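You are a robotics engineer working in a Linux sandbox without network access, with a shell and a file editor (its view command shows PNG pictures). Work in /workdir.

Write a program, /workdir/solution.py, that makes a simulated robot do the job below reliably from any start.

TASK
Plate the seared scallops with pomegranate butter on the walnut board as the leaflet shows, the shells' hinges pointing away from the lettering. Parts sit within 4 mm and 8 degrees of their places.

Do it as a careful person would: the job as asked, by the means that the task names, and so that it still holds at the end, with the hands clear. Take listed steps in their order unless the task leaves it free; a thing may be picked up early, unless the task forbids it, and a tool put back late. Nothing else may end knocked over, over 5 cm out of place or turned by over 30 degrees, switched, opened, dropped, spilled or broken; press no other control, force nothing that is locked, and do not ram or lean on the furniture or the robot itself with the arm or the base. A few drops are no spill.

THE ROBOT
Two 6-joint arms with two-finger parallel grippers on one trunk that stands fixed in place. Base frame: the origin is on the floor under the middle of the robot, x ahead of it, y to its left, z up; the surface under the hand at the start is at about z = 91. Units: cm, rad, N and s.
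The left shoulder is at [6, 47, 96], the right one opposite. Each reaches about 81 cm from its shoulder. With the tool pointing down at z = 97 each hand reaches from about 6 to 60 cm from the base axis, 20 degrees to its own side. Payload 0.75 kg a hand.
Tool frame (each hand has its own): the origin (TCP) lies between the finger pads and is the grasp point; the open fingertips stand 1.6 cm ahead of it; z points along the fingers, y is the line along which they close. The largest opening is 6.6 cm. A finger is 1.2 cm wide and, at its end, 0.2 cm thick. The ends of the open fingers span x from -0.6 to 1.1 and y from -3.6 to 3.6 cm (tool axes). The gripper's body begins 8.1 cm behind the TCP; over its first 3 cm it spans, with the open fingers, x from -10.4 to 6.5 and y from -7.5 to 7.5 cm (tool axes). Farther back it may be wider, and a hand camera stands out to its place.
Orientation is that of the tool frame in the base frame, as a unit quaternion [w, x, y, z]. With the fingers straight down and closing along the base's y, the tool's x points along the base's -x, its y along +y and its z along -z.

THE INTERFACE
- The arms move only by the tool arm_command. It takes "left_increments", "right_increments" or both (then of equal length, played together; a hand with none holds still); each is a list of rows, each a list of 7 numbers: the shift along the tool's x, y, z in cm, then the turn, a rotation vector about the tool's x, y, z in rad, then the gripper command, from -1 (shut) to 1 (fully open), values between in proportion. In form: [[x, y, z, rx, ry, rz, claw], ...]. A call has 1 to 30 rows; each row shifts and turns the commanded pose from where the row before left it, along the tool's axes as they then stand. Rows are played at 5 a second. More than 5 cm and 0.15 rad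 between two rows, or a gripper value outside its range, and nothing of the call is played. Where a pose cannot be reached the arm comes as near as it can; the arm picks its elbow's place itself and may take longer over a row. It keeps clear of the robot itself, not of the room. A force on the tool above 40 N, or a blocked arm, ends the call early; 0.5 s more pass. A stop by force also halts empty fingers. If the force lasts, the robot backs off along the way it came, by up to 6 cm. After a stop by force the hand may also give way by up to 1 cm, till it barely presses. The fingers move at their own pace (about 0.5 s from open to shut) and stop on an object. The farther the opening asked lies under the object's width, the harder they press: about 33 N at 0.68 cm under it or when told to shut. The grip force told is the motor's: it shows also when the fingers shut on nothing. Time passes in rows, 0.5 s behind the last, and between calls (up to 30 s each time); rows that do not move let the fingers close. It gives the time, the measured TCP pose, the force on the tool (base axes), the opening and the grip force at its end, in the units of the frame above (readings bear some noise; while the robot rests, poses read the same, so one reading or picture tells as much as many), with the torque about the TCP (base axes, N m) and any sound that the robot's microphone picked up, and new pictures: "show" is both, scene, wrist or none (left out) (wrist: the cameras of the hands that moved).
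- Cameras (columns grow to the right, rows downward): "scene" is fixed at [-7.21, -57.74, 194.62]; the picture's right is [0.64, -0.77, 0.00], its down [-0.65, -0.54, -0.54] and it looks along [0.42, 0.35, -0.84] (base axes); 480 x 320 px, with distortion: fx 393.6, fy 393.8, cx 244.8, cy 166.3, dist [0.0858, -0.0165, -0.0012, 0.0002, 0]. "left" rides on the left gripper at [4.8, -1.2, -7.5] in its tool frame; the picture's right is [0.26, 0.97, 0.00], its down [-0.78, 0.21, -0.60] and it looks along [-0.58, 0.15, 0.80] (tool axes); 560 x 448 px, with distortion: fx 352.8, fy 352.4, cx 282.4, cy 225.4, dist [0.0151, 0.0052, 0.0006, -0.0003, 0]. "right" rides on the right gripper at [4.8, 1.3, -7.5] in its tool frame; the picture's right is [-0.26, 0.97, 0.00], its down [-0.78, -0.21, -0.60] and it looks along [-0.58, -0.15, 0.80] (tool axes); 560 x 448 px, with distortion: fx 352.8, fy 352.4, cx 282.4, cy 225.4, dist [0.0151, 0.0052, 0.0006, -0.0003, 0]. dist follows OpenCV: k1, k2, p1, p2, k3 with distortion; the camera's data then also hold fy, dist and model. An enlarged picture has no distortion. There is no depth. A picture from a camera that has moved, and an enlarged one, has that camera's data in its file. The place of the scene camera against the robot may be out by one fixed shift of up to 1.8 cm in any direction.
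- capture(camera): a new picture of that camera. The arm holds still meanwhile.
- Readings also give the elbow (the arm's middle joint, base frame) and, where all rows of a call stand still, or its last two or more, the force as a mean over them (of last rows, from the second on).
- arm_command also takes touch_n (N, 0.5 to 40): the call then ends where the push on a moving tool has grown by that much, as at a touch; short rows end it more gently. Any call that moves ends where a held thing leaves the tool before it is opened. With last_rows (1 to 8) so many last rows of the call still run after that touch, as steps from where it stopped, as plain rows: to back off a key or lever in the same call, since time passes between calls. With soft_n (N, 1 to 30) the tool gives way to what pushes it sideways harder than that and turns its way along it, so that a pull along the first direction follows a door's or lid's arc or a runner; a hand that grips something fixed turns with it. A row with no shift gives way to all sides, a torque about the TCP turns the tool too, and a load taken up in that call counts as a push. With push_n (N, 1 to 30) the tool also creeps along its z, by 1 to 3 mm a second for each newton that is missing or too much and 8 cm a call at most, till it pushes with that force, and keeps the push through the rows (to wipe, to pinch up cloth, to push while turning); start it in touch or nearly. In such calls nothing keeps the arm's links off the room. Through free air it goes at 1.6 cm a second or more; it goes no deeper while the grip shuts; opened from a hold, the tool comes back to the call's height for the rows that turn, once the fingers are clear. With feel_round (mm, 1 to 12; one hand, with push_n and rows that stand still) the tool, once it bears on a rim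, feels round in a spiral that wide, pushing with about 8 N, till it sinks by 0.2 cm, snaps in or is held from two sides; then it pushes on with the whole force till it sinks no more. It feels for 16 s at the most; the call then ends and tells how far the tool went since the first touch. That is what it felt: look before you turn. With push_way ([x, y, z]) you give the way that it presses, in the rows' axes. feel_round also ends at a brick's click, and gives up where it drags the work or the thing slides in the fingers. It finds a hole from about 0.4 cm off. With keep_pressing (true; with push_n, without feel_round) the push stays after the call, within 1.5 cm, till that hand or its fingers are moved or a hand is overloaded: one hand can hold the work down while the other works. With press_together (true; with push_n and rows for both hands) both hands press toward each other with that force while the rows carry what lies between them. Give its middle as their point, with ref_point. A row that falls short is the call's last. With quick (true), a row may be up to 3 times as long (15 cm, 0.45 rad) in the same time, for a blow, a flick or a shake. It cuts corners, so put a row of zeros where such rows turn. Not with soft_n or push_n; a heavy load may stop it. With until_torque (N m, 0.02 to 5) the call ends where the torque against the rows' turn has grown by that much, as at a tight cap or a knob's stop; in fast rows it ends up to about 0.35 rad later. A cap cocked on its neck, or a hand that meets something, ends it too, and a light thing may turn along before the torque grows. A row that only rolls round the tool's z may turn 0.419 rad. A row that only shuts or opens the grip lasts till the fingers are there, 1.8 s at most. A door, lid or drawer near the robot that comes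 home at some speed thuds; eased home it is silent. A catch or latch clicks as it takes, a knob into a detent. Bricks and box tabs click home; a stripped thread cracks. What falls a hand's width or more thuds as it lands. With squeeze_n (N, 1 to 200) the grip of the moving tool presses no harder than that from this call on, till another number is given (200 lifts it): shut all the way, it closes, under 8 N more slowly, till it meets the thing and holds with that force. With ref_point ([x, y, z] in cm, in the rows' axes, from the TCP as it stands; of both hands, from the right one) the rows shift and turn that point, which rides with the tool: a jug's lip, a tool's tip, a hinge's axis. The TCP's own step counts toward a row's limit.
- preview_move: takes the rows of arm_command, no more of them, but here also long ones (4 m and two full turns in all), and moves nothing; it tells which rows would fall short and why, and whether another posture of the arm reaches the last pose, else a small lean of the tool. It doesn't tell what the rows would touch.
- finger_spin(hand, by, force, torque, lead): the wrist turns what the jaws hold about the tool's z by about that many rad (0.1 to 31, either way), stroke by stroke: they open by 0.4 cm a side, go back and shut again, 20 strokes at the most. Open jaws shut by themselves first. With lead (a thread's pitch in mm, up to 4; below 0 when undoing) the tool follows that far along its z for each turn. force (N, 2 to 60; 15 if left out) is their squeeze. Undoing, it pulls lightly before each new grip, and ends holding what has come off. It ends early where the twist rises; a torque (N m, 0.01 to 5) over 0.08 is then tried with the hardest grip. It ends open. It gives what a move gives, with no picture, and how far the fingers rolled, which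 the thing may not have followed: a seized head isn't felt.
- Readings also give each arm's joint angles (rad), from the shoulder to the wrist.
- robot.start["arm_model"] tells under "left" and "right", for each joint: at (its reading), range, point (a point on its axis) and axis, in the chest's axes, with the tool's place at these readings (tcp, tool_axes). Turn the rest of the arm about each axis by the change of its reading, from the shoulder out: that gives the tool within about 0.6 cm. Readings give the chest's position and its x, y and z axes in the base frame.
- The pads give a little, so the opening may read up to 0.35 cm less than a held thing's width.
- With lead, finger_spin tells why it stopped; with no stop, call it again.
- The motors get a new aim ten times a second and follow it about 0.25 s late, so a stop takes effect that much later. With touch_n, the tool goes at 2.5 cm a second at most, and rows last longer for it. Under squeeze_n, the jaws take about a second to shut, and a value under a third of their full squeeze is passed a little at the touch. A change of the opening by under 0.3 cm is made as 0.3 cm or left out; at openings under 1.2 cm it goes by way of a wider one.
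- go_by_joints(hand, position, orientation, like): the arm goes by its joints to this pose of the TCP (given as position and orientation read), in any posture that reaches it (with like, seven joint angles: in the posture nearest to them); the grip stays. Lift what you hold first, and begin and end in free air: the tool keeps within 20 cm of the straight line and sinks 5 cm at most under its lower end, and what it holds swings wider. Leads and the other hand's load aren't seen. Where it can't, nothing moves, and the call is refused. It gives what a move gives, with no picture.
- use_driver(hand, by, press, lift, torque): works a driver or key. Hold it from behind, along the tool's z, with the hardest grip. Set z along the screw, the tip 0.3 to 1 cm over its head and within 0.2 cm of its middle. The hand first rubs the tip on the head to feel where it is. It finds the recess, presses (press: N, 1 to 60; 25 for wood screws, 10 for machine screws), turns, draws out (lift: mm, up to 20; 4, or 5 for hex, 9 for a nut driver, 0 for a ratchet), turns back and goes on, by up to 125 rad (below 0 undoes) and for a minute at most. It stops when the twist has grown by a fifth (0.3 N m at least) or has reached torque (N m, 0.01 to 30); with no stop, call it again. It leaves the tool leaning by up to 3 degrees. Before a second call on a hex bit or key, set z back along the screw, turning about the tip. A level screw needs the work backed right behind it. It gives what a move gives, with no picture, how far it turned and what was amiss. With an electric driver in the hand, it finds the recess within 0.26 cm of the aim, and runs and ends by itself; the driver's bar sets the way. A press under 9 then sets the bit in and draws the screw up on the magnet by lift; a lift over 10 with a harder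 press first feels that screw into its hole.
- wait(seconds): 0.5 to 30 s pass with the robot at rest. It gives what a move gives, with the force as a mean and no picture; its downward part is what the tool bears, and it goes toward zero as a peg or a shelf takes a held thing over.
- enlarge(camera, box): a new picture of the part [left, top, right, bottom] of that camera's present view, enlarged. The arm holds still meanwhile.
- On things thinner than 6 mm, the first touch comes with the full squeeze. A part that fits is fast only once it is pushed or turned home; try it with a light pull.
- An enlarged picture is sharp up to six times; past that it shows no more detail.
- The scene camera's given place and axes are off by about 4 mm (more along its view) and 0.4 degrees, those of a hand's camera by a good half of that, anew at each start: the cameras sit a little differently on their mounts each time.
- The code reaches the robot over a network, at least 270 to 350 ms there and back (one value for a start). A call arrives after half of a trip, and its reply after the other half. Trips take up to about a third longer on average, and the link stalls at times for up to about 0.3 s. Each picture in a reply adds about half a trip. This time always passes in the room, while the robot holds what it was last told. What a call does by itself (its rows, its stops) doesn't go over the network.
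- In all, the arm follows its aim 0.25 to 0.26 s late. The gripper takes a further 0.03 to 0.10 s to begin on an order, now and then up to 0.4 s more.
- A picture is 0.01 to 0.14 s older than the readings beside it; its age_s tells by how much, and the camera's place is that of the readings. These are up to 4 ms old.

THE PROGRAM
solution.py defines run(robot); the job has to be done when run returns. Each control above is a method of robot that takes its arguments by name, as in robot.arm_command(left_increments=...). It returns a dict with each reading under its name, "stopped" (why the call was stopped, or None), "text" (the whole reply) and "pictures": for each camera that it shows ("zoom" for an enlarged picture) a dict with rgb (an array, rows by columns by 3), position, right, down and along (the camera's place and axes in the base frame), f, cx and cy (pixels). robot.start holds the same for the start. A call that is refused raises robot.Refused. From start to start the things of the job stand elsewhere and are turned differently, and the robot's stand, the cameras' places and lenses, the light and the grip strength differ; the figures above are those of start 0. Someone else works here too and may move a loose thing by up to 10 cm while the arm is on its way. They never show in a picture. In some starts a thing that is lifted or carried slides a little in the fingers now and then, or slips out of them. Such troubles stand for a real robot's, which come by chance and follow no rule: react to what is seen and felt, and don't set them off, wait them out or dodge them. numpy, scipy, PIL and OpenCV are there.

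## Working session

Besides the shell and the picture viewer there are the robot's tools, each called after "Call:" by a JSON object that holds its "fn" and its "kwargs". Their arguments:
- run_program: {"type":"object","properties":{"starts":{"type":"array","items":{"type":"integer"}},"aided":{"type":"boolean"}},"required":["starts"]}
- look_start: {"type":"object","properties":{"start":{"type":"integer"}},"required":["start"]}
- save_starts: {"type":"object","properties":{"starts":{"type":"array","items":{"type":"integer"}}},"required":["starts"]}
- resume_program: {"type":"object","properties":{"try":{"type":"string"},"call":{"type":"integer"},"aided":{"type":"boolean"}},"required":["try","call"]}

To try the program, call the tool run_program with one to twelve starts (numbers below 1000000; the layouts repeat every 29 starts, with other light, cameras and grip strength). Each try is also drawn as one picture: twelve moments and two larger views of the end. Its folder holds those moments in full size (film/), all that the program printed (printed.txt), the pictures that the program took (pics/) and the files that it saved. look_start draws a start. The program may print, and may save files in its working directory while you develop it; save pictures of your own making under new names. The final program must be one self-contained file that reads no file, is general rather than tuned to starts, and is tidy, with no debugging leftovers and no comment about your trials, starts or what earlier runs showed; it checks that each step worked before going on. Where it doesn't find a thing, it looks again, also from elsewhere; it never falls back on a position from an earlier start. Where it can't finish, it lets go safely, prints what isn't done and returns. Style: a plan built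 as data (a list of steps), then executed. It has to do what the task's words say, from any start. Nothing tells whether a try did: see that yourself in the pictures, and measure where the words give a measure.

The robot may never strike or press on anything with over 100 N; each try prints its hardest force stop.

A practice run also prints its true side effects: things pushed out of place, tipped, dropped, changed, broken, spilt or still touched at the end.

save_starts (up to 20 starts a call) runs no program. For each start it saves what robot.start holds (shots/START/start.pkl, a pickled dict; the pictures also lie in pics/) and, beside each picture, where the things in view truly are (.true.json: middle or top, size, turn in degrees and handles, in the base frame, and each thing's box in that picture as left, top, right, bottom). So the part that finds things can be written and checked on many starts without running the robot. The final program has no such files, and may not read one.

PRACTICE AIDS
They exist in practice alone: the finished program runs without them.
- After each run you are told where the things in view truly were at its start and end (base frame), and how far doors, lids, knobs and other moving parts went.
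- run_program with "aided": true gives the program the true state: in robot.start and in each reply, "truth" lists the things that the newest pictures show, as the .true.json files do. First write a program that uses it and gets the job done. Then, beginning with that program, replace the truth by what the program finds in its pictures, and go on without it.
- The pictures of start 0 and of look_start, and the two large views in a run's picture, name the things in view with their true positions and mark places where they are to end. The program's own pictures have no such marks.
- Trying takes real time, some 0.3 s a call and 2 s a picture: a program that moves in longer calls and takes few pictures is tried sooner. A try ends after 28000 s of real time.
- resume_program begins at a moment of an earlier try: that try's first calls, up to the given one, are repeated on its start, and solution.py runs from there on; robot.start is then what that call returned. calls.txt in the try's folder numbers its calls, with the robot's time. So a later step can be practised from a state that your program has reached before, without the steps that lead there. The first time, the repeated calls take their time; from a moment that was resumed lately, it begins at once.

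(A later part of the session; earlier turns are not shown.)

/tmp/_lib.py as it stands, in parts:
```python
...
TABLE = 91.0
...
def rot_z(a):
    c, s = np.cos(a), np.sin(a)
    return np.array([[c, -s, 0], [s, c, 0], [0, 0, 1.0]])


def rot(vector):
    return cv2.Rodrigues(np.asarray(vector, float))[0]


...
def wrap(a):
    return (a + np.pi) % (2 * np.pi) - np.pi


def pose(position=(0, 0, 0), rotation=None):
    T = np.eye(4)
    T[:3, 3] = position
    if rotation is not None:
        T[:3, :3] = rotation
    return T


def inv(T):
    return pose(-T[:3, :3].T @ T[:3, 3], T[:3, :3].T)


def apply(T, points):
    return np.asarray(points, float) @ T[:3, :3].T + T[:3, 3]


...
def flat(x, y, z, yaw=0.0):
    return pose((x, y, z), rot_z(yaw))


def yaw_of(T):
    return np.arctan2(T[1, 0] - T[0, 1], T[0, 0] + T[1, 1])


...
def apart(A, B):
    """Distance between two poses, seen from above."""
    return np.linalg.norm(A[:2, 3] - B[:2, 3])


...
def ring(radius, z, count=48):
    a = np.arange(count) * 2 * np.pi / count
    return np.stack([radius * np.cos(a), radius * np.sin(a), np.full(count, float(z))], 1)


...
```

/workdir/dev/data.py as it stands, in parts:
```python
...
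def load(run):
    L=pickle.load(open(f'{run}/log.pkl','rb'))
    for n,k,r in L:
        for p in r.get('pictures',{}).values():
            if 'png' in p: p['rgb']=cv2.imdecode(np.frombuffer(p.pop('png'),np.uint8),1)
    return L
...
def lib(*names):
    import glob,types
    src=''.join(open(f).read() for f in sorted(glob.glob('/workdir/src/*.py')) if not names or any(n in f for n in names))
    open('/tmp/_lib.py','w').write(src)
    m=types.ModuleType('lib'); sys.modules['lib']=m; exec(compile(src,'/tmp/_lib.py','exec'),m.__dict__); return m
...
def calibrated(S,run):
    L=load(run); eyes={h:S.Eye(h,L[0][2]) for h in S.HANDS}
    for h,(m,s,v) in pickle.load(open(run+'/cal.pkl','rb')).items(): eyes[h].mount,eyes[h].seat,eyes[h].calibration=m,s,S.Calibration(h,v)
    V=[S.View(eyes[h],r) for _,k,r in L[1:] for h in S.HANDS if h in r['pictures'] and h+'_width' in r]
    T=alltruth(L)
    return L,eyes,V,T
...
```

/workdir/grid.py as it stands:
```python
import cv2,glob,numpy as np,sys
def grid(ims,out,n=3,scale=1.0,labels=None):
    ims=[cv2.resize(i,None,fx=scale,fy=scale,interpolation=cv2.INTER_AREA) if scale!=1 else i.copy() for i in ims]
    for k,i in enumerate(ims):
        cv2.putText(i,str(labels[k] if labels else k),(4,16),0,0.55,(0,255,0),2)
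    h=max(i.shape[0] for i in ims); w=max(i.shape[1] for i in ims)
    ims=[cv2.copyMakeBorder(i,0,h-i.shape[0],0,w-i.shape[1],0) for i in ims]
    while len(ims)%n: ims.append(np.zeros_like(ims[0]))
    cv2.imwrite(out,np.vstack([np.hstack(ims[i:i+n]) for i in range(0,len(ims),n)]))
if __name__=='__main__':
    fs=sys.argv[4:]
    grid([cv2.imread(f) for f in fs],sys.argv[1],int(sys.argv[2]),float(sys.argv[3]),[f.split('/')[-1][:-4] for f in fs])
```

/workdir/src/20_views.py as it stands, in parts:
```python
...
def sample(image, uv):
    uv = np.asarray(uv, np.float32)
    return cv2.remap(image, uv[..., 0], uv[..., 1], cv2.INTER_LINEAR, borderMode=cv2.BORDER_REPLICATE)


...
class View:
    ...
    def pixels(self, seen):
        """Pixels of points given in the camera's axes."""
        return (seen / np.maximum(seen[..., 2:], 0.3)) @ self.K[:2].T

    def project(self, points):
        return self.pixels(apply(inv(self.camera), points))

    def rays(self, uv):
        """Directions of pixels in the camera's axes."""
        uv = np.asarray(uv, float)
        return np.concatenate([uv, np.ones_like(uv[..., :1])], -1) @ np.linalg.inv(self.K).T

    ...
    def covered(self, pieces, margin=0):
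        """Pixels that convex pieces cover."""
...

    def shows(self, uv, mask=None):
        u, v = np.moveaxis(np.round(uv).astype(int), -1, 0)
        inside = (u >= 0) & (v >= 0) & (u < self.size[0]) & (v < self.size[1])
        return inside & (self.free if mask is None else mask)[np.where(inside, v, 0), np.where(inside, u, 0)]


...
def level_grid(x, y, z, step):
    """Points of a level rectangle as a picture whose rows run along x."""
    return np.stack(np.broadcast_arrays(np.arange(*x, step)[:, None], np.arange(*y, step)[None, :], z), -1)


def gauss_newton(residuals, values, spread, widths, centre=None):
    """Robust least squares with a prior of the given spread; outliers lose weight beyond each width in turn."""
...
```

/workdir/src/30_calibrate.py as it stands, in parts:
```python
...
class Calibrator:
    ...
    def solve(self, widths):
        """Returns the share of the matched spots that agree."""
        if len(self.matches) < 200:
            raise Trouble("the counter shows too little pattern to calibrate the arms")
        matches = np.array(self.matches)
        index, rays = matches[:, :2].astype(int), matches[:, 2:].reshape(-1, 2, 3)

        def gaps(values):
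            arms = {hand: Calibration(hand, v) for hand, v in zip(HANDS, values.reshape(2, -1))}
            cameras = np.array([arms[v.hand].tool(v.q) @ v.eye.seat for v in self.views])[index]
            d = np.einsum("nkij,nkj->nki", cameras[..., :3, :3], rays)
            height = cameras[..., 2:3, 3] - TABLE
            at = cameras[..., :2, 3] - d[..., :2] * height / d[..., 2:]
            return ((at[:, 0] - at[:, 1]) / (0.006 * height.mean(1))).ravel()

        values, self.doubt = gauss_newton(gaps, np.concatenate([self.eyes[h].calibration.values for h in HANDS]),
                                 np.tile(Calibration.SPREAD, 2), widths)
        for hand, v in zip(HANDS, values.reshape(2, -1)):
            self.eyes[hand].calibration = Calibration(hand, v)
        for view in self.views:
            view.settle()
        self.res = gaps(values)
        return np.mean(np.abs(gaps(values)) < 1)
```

View /workdir/view/a.png

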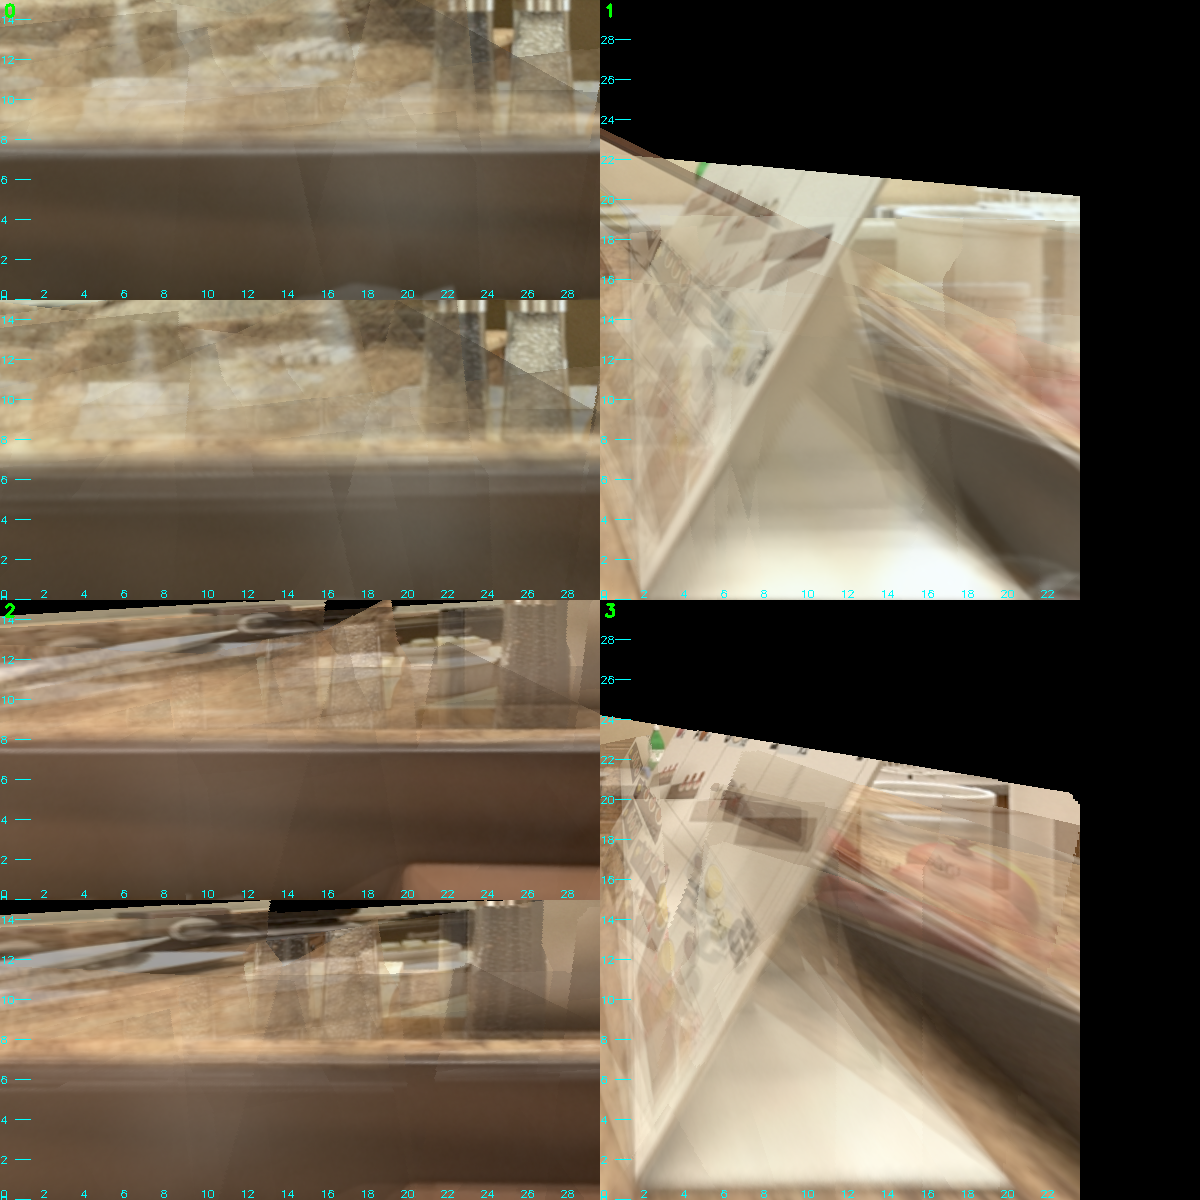

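```bash
cd /workdir && python3 - <<'E'
s=open('src/20_views.py').read()
s=s.replace('''    def shows(self, uv, mask=None):''','''    def tints(self):
        """Redness, blueness and brightness of each pixel against the counter, as logarithms."""
        r, g, b = np.moveaxis(np.log((cv2.GaussianBlur(self.rgb.astype(np.float32), (0, 0), 0.8) + 4)
                                     / (self.eye.counter + 4).astype(np.float32)), -1, 0)
        return r - g, b - g, (r + g + b) / 3

    def from_above(self, image, corner, step, shape):
        """An image of this view laid on a level grid whose rows run along x."""
        E = inv(self.camera)
        H = self.K @ np.stack([E[:3, 1] * step, E[:3, 0] * step, apply(E, corner)], 1)
        return cv2.warpPerspective(image, H, shape[::-1], flags=cv2.INTER_LINEAR | cv2.WARP_INVERSE_MAP)

    def shows(self, uv, mask=None):''')
open('src/20_views.py','w').write(s)
s=open('src/30_calibrate.py').read()
s=s.replace('''        self.res = gaps(values)
''','''        self.res = gaps(values)
        agree = np.abs(gaps(values)).reshape(-1, 2).max(1) < 1
        for eye in self.eyes.values():
            colours = [sample(cv2.blur(view.rgb, (15, 15)), view.pixels(rays[(index == i) & agree[:, None]])[None])[0]
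                       for i, view in enumerate(self.views) if view.eye is eye and (index[agree] == i).any()]
            if colours:
                eye.counter = np.median(np.concatenate(colours), 0)
''').replace("return np.mean(np.abs(gaps(values)) < 1)","return agree.mean()")
open('src/30_calibrate.py','w').write(s)
E
cat > src/35_things.py <<'E'


# ---------------------------------------------------------------- what the things look like

def above(x, level, softness):
    return np.clip((x - level) / softness + 0.5, 0, 1)


def white(view):
    red, blue, light = view.tints()
    return above(-red, 0.08, 0.08) * above(blue, 0.08, 0.1) * above(light, 0.15, 0.3)


def pink(view):
    red, blue, light = view.tints()
    return above(red + 0.65 * blue, 0.11, 0.1) * above(blue, 0.285, 0.07)


def butter(view):
    return pink(view) * above(view.tints()[2], -0.35, 0.3)


def jelly(view):
    red, blue, light = view.tints()
    return above(red + 0.65 * blue, 0.22, 0.1) * above(blue, 0.18, 0.1) * above(-light, 0.1, 0.3)


def seared(view):
    red, blue, light = view.tints()
    return above(red + 0.35 * blue, 0.24, 0.12) * above(-blue, -0.24, 0.08)


def yellow(view):
    red, blue, light = view.tints()
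    return above(-red - 0.65 * blue, 0.12, 0.1)


def lemony(view):
    return np.maximum(yellow(view), 0.7 * above(view.rgb[..., 1].astype(np.float32), 245, 15))


def wood(view):
    red, blue, light = view.tints()
    return above(red + 0.65 * blue, 0.06, 0.06) * above(-red - 0.65 * blue, -0.22, 0.06) * above(-blue, -0.26, 0.06)


def grey(view):
    red, blue, light = view.tints()
    return above(-red, 0.1, 0.08) * above(blue, 0.16, 0.1)


def slaty(view):
    return grey(view) * above(-view.tints()[2], -0.15, 0.2)


def steely(view):
    return np.maximum(grey(view), seared(view))


def paper(view):
    red, blue, light = view.tints()
    return above(-red, 0.06, 0.06) * above(light, -0.7, 0.2)


def granite(view):
    """Tan and speckled."""
    red, blue, light = view.tints()
    speckle = cv2.blur(np.abs(cv2.GaussianBlur(light, (0, 0), 0.8) - cv2.GaussianBlur(light, (0, 0), 2.5)), (7, 7))
    return above(speckle, 0.012, 0.012) * above(-np.abs(red + 0.65 * blue), -0.08, 0.06) * above(light, -0.8, 0.3)


def blue_level(view):
    return np.sqrt(view.rgb[..., 2] / np.float32(255)) * 2.5


def green_level(view):
    return np.sqrt(view.rgb[..., 1] / np.float32(255)) * 2.5


def matt_darkness(view):
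    return -cv2.morphologyEx(blue_level(view), cv2.MORPH_OPEN, cv2.getStructuringElement(cv2.MORPH_ELLIPSE, (9, 9)))


def level(corners, z):
    corners = np.asarray(corners, float)
    return np.c_[corners, np.full(len(corners), float(z))]


def rectangle(length, width, z=0.0):
    return level([(a * length / 2, b * width / 2) for a, b in ((1, 1), (-1, 1), (-1, -1), (1, -1))], z)


def turned(*profile):
    """Points on a round body, from (radius, height) pairs."""
    return np.concatenate([ring(radius, z) for radius, z in profile])


def block(length, width, height):
    return np.concatenate([rectangle(length, width, 0), rectangle(length, width, height)])


@dataclass
class Edge:
    """The outline of convex points: a signal falls (way 1), rises (-1) or changes (0) across it going outward."""
    points: np.ndarray
    signal: callable
    way: int = 1
    skirt: float = 0.0     # a side this deep hangs from the outline and blurs it where it faces the camera
    lowest: float = -1.0   # the outline is lost in shadow below this height


@dataclass(eq=False)
class Kind:
    """A sort of thing. Its origin is the middle of its underside."""
    name: str
    solids: list           # convex sets of points
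    face: list             # polygons of the face that shows from above
    colour: callable       # how much each pixel looks like that face
    edges: list = ()
    turns: tuple = (0,)    # yaws in degrees that are tried in a search
    foot: float = 0.0      # how far over the counter it usually stands

    def __post_init__(self):
        points = np.concatenate(self.solids)
        self.height, self.radius = points[:, 2].max(), np.linalg.norm(points[:, :2], axis=1).max()
        self.round = len(self.turns) == 1


SHELL_RIM = np.array([(3.65 * np.cos(a), 3.65 * np.sin(a)) for a in np.radians(np.arange(-90, 16, 7.5))]
                     + [(3.18, 1.48), (2.54, 2.07), (1.5, 2.95)])
SHELL_RIM = np.concatenate([SHELL_RIM, SHELL_RIM[:0:-1] * [-1, 1]])
HINGE = np.array([(1.49, 2.95), (1.86, 4.22), (-1.86, 4.22), (-1.49, 2.95)])
RECESSES = {"shell 1": (-14.36, 0.55, 1.8), "shell 2": (-5.61, 0.55, 1.8), "shell 3": (3.14, 0.55, 1.8),
            "jelly cup": (10.67, 2.14, 2.15), "lemon half": (15.65, -2.23, 1.75)}
LETTERING = rectangle(23.5, 0.8, 2.0) + [-5.6, -4.5, 0]

SHELL = Kind("shell", [np.r_[level(SHELL_RIM, 2.4), level(SHELL_RIM, 2.05), ring(1.6, 0)],
                       np.r_[level(HINGE, 2.4), level(HINGE, 2.05)]],
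             [level(SHELL_RIM, 2.35), level(HINGE, 2.35)], white,
             [Edge(level(SHELL_RIM, 2.33), blue_level, skirt=0.4), Edge(level(HINGE, 2.4), blue_level, skirt=0.35)],
             turns=tuple(range(0, 360, 10)))
SCALLOP = Kind("scallop", [turned((1.6, 0), (1.88, 0.5), (1.93, 1.3), (1.85, 2.1), (1.65, 2.45), (1.2, 2.6))],
               [ring(1.75, 2.4)], seared, foot=0.4)
SCALLOP.edges = [Edge(SCALLOP.solids[0], matt_darkness, lowest=0.9)]
PAT = Kind("butter pat", [turned((1.16, 0), (1.16, 1.1), (1.08, 1.2))], [ring(1.15, 1.1)], butter, foot=0.3)
PAT.edges = [Edge(PAT.solids[0], pink)]
CUP = Kind("jelly cup", [turned((2.0, 0), (2.2, 3.7))], [ring(1.6, 3.1)], jelly,
           [Edge(ring(2.2, 3.7), green_level, skirt=0.05), Edge(ring(1.93, 3.7), green_level, way=-1)])
LEMON = Kind("lemon half", [turned((0.9, 0), (1.6, 0.7), (2.15, 1.7), (2.35, 2.7), (2.33, 3.0))],
             [ring(2.3, 2.95)], lemony, [Edge(ring(2.33, 3.0), green_level, skirt=0.05)])
BOARD = Kind("board", [block(38, 11.5, 2)], [rectangle(38, 11.5, 2)], wood,
             [Edge(rectangle(38, 11.5, 2), green_level, way=0, skirt=0.1)]
             + [Edge(ring(r, 2) + [u, v, 0], green_level, way=-1) for u, v, r in RECESSES.values()],
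             turns=tuple(range(0, 180, 2)))
TRAY = Kind("tray", [block(23, 8, 0.9)], [rectangle(23, 8, 0.8)], steely, turns=tuple(range(0, 180, 2)))
SLATE = Kind("slate", [block(17, 6, 0.7)], [rectangle(17, 6, 0.7)], slaty, turns=tuple(range(0, 180, 2)))
# The leaflet's origin is its near left corner; its panel leans back from the near edge.
LEAFLET = Kind("leaflet", [np.array([(x, y, z) for y in (0, -42) for x, z in ((0, 0), (15.3, 26.5), (19.3, 0))])],
               [level([(0, 0), (14, 0), (14, -7), (0, -7)], 0.1)], paper, turns=tuple(range(-12, 13, 2)))


@dataclass(eq=False)
class Thing:
    kind: Kind
    pose: np.ndarray
    role: str = None       # the place in the plan that it fills

    def solids(self, T=None):
        return [apply(self.pose if T is None else T, solid) for solid in self.kind.solids]
E
cat > src/40_finding.py <<'E'


# ---------------------------------------------------------------- finding and measuring

STANDING = np.array([1.0, 1.0, 0.02, 0.002, 0.002, 0.3])
LOOSE = np.array([1.0, 1.0, 0.5, 0.3, 0.3, 0.3])


@dataclass
class Fit:
    pose: np.ndarray
    share: float = 0.0     # how much of the outline in sight was found where the pose has it
    count: int = 0         # how many points of it were in sight
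    doubt: np.ndarray = field(default_factory=lambda: np.full(6, np.inf))

    @property
    def good(self):
        return self.share > 0.55 and self.count >= 15 and self.doubt[:2].max() < 0.15


def outline_points(view, edge, T):
    """Points of an edge that make its outline in a view, and the outline's normals there."""
    seen = apply(inv(view.camera) @ T, edge.points)
    if seen[:, 2].max() < 2:
        return np.zeros((0, 3)), np.zeros((0, 2))
    if np.ptp(edge.points[:, 2]) > 0:
        corners = edge.points[cv2.convexHull(view.pixels(seen).astype(np.float32), returnPoints=False).ravel()]
    else:
        corners = edge.points
    corners = np.r_[corners, corners[:1]]
    run = np.r_[0, np.cumsum(np.linalg.norm(np.diff(corners, axis=0), axis=1))]
    at = np.arange(0.1, run[-1], 0.22 if run[-1] < 40 else 0.5)
    before, points, after = (np.stack([np.interp((at + d) % run[-1], run, c) for c in corners.T], 1) for d in (-0.05, 0, 0.05))
    uv = [view.project(apply(T, p)) for p in (before, points, after, points + 0.05 * (points - corners.mean(0)))]
    normals = (uv[2] - uv[0])[:, ::-1] * [1, -1]
    normals *= (np.sign((normals * (uv[3] - uv[1])).sum(1)) / (np.linalg.norm(normals, axis=1) + 1e-9))[:, None]
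    keep = (points[:, 2] > edge.lowest) & (apply(inv(view.camera) @ T, points)[:, 2] > 2)
    return points[keep], normals[keep]


def trace(view, signal, clear, edge, siblings, T, reach):
    """Seek an edge across its outline within a reach; gives its points, where they were found, normals, weights."""
    points, normals = outline_points(view, edge, T)
    world = apply(T, points)
    uv = view.project(world)
    distance = np.linalg.norm(world - view.camera[:3, 3], axis=1)
    keep = view.shows(uv, clear) & view.shows(uv + 3 * normals, clear) & view.shows(uv - 3 * normals, clear)
    keep &= view.camera[2, 3] - world[:, 2] > 0.35 * distance
    if siblings:
        keep &= ~view.shows(uv + 3 * normals, view.covered([apply(T, other.points) for other in siblings]))
    if not keep.any():
        return None
    points, normals, world, uv, distance = points[keep], normals[keep], world[keep], uv[keep], distance[keep]
    span = max(2.0, reach * view.K[0, 0] / np.median(distance))
    steps = np.arange(-span - 3, span + 3.1, 0.5)
    lines = uv[:, None] + steps[:, None] * normals[:, None]
    fall = -gaussian_filter1d(sample(signal, lines), 2.0 + span / 10, order=1) * (5 + span / 4)
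    fall = (fall * edge.way if edge.way else np.abs(fall)) * view.shows(lines, clear)
    best = np.argmax(fall[:, 1:-1] * np.exp(-0.5 * (steps[1:-1] / span) ** 2), 1) + 1
    left, peak, right = (fall[np.arange(len(best)), best + k] for k in (-1, 0, 1))
    offset = steps[best] + 0.5 * np.clip(0.5 * (left - right) / np.minimum(left - 2 * peak + right, -1e-6), -1, 1)
    skirt = np.maximum(((view.project(world - edge.skirt * T[:3, 2]) - uv) * normals).sum(1), 0)
    noise = 0.6 + skirt + 0.015 * view.K[0, 0] / distance
    return points, uv + (offset - skirt / 2)[:, None] * normals, normals, np.clip(peak / 0.12 - 0.3, 0, 1) / noise


def measure(kind, guess, views, spread=STANDING, others=(), reaches=(0.6, 0.3, 0.15, 0.1), carried=None):
    """Fit a kind's outline to pictures, starting from a guess of its pose that may be off by the spread."""
    middle = apply(guess, [0, 0, kind.height / 2])
    sights = []
    for view in views:
        if not view.shows(view.project(apply(guess, np.concatenate(kind.face)))).any():
            continue
        clear = view.free & ~view.covered([s for thing in others if hides(thing, view, middle, kind) for s in thing.solids()], 3)
        sights.append((view, {signal: signal(view) for signal in {edge.signal for edge in kind.edges}}, clear))

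    def posed(values):
        return pose(middle + values[:3], rot(values[3:])) @ pose(-middle) @ guess

    values, fit = np.zeros(6), Fit(guess)
    for reach in reaches:
        traces = []
        for view, signals, clear in sights:
            found = [trace(view, signals[edge.signal], clear, edge,
                           [e for e in kind.edges if e is not edge] if kind is SHELL else [], posed(values), reach)
                     for edge in kind.edges]
            if any(found):
                traces.append((view, *map(np.concatenate, zip(*filter(None, found)))))
        if not traces:
            return Fit(guess)
        weights = np.concatenate([t[-1] for t in traces])

        def gaps(values):
            T = posed(values)
            return np.concatenate([((view.project(apply(T, points)) - found) * normals).sum(1)
                                   for view, points, found, normals, _ in traces])

        width = max(1.0, 12 * reach)
        values, doubt = gauss_newton(lambda v: 0.5 * gaps(v) * weights, values, spread, [width / 2, width / 3, width / 4])
        close = (weights > 0.05) & (np.abs(gaps(values)) * weights.clip(0.4) < 1.3)
        fit = Fit(posed(values), close.mean(), len(close), np.sqrt(np.diag(doubt)))
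        fit.traces, fit.close = traces, close
    return fit


def hides(thing, view, point, kind):
    """Whether a thing may stand between a camera and a thing of some kind at a point."""
    top = thing.pose[2, 3] + thing.kind.height
    if top < point[2] + kind.height / 4:
        return False
    if thing.kind is SHELL and np.linalg.norm(thing.pose[:2, 3] - point[:2]) < 2:
        return False
    if kind is BOARD or thing.kind is LEAFLET or top > point[2] + kind.height / 2 + 0.5:
        return min(apply(inv(view.camera), solid)[:, 2].max() for solid in thing.solids()) > 2
    return np.linalg.norm(thing.pose[:2, 3] - view.camera[:2, 3]) < np.linalg.norm(point[:2] - view.camera[:2, 3])


class Map:
    """A level grid over the counter."""

    def __init__(self, x=(15, 70), y=(-50, 80), step=0.2):
        self.step, self.grid = step, level_grid(x, y, TABLE, step)
        self.shape = self.grid.shape[:2]

    def survey(self, views, colour, z, blockers=()):
        """The mean of a colour over the views at a height, and how well each cell is seen."""
        total, seen = np.zeros(self.shape, np.float32), np.zeros(self.shape, np.float32)
        corner = np.r_[self.grid[0, 0, :2], z]
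        for view in views:
            drop = view.camera[2, 3] - z
            steep = drop ** 2 / (((self.grid[..., :2] - view.camera[:2, 3]) ** 2).sum(-1) + drop ** 2)
            clear = view.free & ~view.covered([solid for thing in blockers for solid in thing.solids()], 2)
            weight = view.from_above(clear.astype(np.float32), corner, self.step, self.shape) * np.clip(steep - 0.2, 0, 0.4)
            total += weight * view.from_above(cv2.blur(colour(view), (3, 3)), corner, self.step, self.shape)
            seen += weight
        return total / (seen + 1e-3), np.minimum(seen / 0.1, 1)

    def stencil(self, polygons, yaw):
        half = int(np.ceil((np.linalg.norm(np.concatenate(polygons)[:, :2], axis=1).max() + 2) / self.step))
        mask = np.zeros((2 * half + 1,) * 2, np.uint8)
        for polygon in polygons:
            cells = (polygon @ rot_z(yaw).T)[:, 1::-1] / self.step + half
            cv2.fillPoly(mask, [np.round(cells * 16).astype(np.int32)], 1, shift=4)
        return mask

    def spot(self, kind, views, z, allowed, blockers=(), count=8):
        """The likeliest poses, as (score, pose), of a kind that stands at a height."""
        look, seen = self.survey(views, kind.colour, z + kind.face[0][0, 2], blockers)
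        best, yaws = np.full(self.shape, -1.0), np.zeros(self.shape)

        def mean(mask, unseen):
            mask = mask.astype(np.float32) / mask.sum()
            weighed, weight = (cv2.filter2D(m, -1, mask, borderType=cv2.BORDER_CONSTANT) for m in (look * seen, seen))
            return (weighed + 0.15 * unseen) / (weight + 0.15)

        for yaw in np.radians(kind.turns):
            inside = self.stencil(kind.face, yaw)
            around = cv2.dilate(inside, cv2.getStructuringElement(cv2.MORPH_ELLIPSE, (2 * round(1.0 / self.step) + 1,) * 2)) - inside
            if kind is LEAFLET:
                inside, around = self.leaflet_borders(yaw)
            score = mean(inside, 0.0) - mean(around, 0.3)
            yaws[score > best] = yaw
            best = np.maximum(best, score)
        best[~allowed] = -1
        found = []
        for _ in range(count):
            cell = np.unravel_index(best.argmax(), self.shape)
            if best[cell] < 0.1:
                break
            found.append((best[cell], flat(*self.grid[cell][:2], z, yaws[cell])))
            best[np.linalg.norm(self.grid - self.grid[cell], axis=-1) < min(kind.radius * 1.3, 5)] = -1
        return found

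    def leaflet_borders(self, yaw):
        """Strips just inside and just outside the leaflet's near edge and left edge."""
        return [self.stencil([level([(0, 0), (0, -9), (d, -9), (d, -d), (16, -d), (16, 0)], 0), np.zeros((3, 3)) + [19, 0, 0]], yaw)
                for d in (1.5, -1.5)]

    def inside(self, thing, margin=0.0):
        mask = np.zeros(self.shape, np.uint8)
        for solid in thing.solids():
            hull = cv2.convexHull(np.round((solid[:, 1::-1] - self.grid[0, 0, 1::-1]) / self.step).astype(np.int32))
            cv2.fillConvexPoly(mask, hull, 1)
            if margin:
                cv2.polylines(mask, [hull], True, 1, 2 * round(margin / self.step))
        return mask > 0

    def counter_edges(self, views):
        """Where the counter begins, and where the rail stands on it."""
        look, seen = self.survey(views, granite, TABLE)
        rows = (look * seen).sum(1) / (seen.sum(1) + 20)
        fall = -gaussian_filter1d(rows, 2.0, order=1)
        depth = round(COUNTER_DEPTH / self.step)
        near = np.argmax(fall[depth:] - fall[:-depth])
        far = near + depth - 5 + np.argmax(fall[near + depth - 5:near + depth + 6])
        return self.grid[near, 0, 0], self.grid[far, 0, 0]


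COUNTER_DEPTH = 29.0
E
cat > dev/det.py <<'E'
import sys,time,glob; sys.path.insert(0,'/workdir/dev')
from data import *
S=lib('10_','20_','30_','35_','40_')
NAMES={'board':'board','shell':'shell','scallop':'king scallop','butter pat':'butter pat','jelly cup':'cup','lemon half':'lemon half','tray':'tray','slate':'slate','leaflet':'leaflet'}
def tpose(t,kind):
    P=S.flat(*t['centre'][:2],t['foot_top_z'][0],np.radians(t['yaw']))
    if kind is S.SHELL: P=P@S.pose((0,-.29,0))
    if kind is S.LEAFLET: P=P@S.flat(-21,-9.65,0,np.pi/2)
    return P
if __name__=='__main__':
  cols={(r,h):g for r,h,k,g,c in pickle.load(open('/tmp/col.pkl','rb'))}; ims=[]
  for run in sys.argv[1:]:
    L,eyes,V,T=calibrated(S,run); V=V[:22]; M=S.Map(); t0=time.time()
    for h in eyes: eyes[h].counter=cols[run,h]
    near,far=M.counter_edges(V); print(run,near,far)
    ok=(M.grid[...,0]>near)&(M.grid[...,0]<far); block=[]
    for kind in(S.LEAFLET,S.BOARD,S.TRAY,S.SLATE,S.SHELL,S.SCALLOP,S.PAT,S.CUP,S.LEMON):
        c=M.spot(kind,V,91+kind.foot,ok,block,5 if kind.edges and kind is not S.BOARD else 2); tr=[tpose(t,kind) for t in T if NAMES[kind.name] in t['name']]; out=[]
        for sc,P in c:
            G=min(tr,key=lambda G:S.apart(G,P)); d=S.apart(G,P); s='%.2f'%sc
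            if d<2: s+=' d(%.1f %.1f %d)'%(*(P-G)[:2,3],0 if kind.round else np.degrees(S.wrap(S.yaw_of(P)-S.yaw_of(G))))
            else: s+=' FALSE'
            out.append(s)
        print('  ',kind.name,' | '.join(out))
        if kind is S.LEAFLET: block=[S.Thing(kind,c[0][1])]; ok&=~M.inside(block[0])
    print('   t',time.time()-t0)
E
python3 dev/det.py runs/009_*
```

```text
runs/009_start1 21.599999999999977 50.79999999999987
   leaflet 0.43 FALSE | 0.38 FALSE
   board 0.19 FALSE | 0.16 FALSE
   tray 0.37 FALSE | 0.34 FALSE
   slate 0.10 FALSE
   shell 0.76 d(-0.6 0.5 -3) | 0.73 d(-0.6 0.4 -2) | 0.71 d(-0.5 0.3 -2) | 0.40 FALSE | 0.34 FALSE
   scallop 0.11 FALSE
   butter pat 0.69 d(-0.1 0.2 0) | 0.65 d(-0.0 0.4 0) | 0.64 d(-0.3 0.0 0)
   jelly cup 0.68 d(0.1 0.5 0)
   lemon half 0.47 d(-0.6 0.2 0) | 0.15 FALSE | 0.15 FALSE | 0.14 FALSE | 0.14 FALSE
   t 14.863226175308228
runs/009_start12 31.59999999999994 61.59999999999984
   leaflet 0.52 d(0.2 0.3 0) | 0.41 FALSE
   board 0.34 d(-1.4 0.1 178) | 0.28 FALSE
   tray 0.64 d(0.3 0.0 -180) | 0.42 FALSE
   slate 0.74 d(-0.0 0.0 -180) | 0.41 FALSE
   shell 0.77 d(0.5 0.0 -1) | 0.76 d(0.6 -0.0 3) | 0.74 d(0.5 0.1 -4) | 0.20 FALSE | 0.17 FALSE
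   scallop 0.62 d(0.2 0.0 0) | 0.62 d(0.1 0.0 0) | 0.60 d(0.2 0.0 0)
   butter pat 0.67 d(0.3 -0.2 0) | 0.65 d(-0.1 -0.3 0) | 0.61 d(-0.2 0.1 0)
   jelly cup 0.57 d(0.4 0.0 0)
   lemon half 0.42 d(0.7 -0.2 0) | 0.29 FALSE | 0.12 FALSE
   t 13.765589714050293
runs/009_start18 21.799999999999976 50.79999999999987
   leaflet 0.43 FALSE | 0.36 d(-0.2 0.2 1)
   board 0.24 FALSE | 0.24 FALSE
   tray 0.36 FALSE | 0.32 FALSE
   slate 0.35 d(-1.8 0.2 179) | 0.22 FALSE
   shell 0.78 d(-0.5 0.3 0) | 0.77 d(-0.3 0.3 1) | 0.75 d(-0.5 0.1 4) | 0.36 FALSE | 0.33 FALSE
   scallop 
   butter pat 0.68 d(-0.1 -0.1 0) | 0.68 d(-0.3 -0.2 0) | 0.64 d(-0.3 0.2 0)
   jelly cup 0.70 d(0.2 0.4 0)
   lemon half 0.63 d(-0.5 0.2 0) | 0.28 FALSE | 0.25 FALSE | 0.22 FALSE | 0.20 FALSE
   t 13.530538082122803
runs/009_start21 21.999999999999975 51.199999999999875
   leaflet 0.39 FALSE | 0.37 FALSE
   board 0.21 FALSE | 0.19 FALSE
   tray 0.32 FALSE | 0.29 FALSE
   slate 
   shell 0.76 d(-0.2 -0.5 -2) | 0.74 d(-0.2 -0.3 -3) | 0.70 d(-0.0 -0.5 -2) | 0.30 FALSE | 0.27 FALSE
   scallop 0.13 FALSE
   butter pat 0.64 d(-0.6 -0.1 0) | 0.64 d(-0.4 -0.4 0)
   jelly cup 0.69 d(-0.2 -0.5 0)
   lemon half 0.64 d(-0.7 -0.3 0) | 0.31 FALSE | 0.29 FALSE | 0.21 FALSE | 0.21 FALSE
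   t 13.266590595245361
runs/009_start23 26.39999999999996 55.799999999999855
   leaflet 0.44 d(-0.4 -0.3 0) | 0.39 FALSE
   board 0.34 d(-1.7 -0.2 179) | 0.26 FALSE
   tray 0.67 d(-0.5 -0.4 -180) | 0.42 FALSE
   slate 0.74 d(-0.6 -0.5 -180) | 0.43 FALSE
   shell 0.75 d(-0.4 -0.2 5) | 0.74 d(-0.5 -0.3 0) | 0.74 d(-0.4 -0.4 2) | 0.22 FALSE | 0.21 FALSE
   scallop 0.61 d(-0.7 -0.4 0) | 0.60 d(-0.7 -0.4 0) | 0.55 d(-0.5 -0.2 0) | 0.13 FALSE
   butter pat 0.69 d(-0.5 -0.4 0) | 0.66 d(-0.7 -0.3 0) | 0.65 d(-0.3 -0.2 0)
   jelly cup 0.66 d(-0.1 -0.3 0)
   lemon half 0.57 d(-0.8 -0.2 0) | 0.19 FALSE | 0.18 FALSE | 0.15 FALSE | 0.14 FALSE
   t 14.039812326431274
runs/009_start27 21.999999999999975 50.99999999999987
   leaflet 0.51 d(0.3 0.1 3) | 0.38 FALSE
   board 0.48 d(-0.4 0.6 178) | 0.36 FALSE
   tray 0.67 d(-0.1 0.2 -180) | 0.43 FALSE
   slate 0.73 d(0.3 0.1 -180) | 0.41 FALSE
   shell 0.77 d(-0.5 0.6 0) | 0.74 d(-0.1 0.4 4) | 0.72 d(-0.2 0.4 0) | 0.29 FALSE | 0.21 FALSE
   scallop 0.64 d(-0.3 0.2 0) | 0.64 d(-0.1 0.2 0) | 0.59 d(-0.1 0.4 0) | 0.12 FALSE | 0.10 FALSE
   butter pat 0.68 d(0.5 0.2 0) | 0.67 d(-0.0 0.0 0) | 0.65 d(-0.0 -0.5 0) | 0.13 d(-0.6 -1.9 0)
   jelly cup 0.48 d(0.6 0.3 0)
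   lemon half 0.64 d(0.3 0.4 0) | 0.26 FALSE | 0.25 FALSE | 0.25 FALSE | 0.20 FALSE
   t 13.637530326843262
```

```bash
cd /workdir && cat > /tmp/b.py <<'E'
import sys; sys.path.insert(0,'/workdir/dev')
from det import *
cols={(r,h):g for r,h,k,g,c in pickle.load(open('/tmp/col.pkl','rb'))}; ims=[]
for run in sorted(glob.glob('runs/009_*')):
    L,eyes,V,T=calibrated(S,run); V=V[:22]; M=S.Map()
    for h in eyes: eyes[h].counter=cols[run,h]
    for f,z in((S.wood,93),(S.paper,91),(S.granite,91)):
        l,s=M.survey(V,f,z); ims.append((np.dstack([l,l,l*s+(1-s)*.5])[::-1,::-1]*255).astype(np.uint8)[20:-20])
grid(ims,'view/a.png',3)
E
python3 /tmp/b.py
```

```text
(no output)
```

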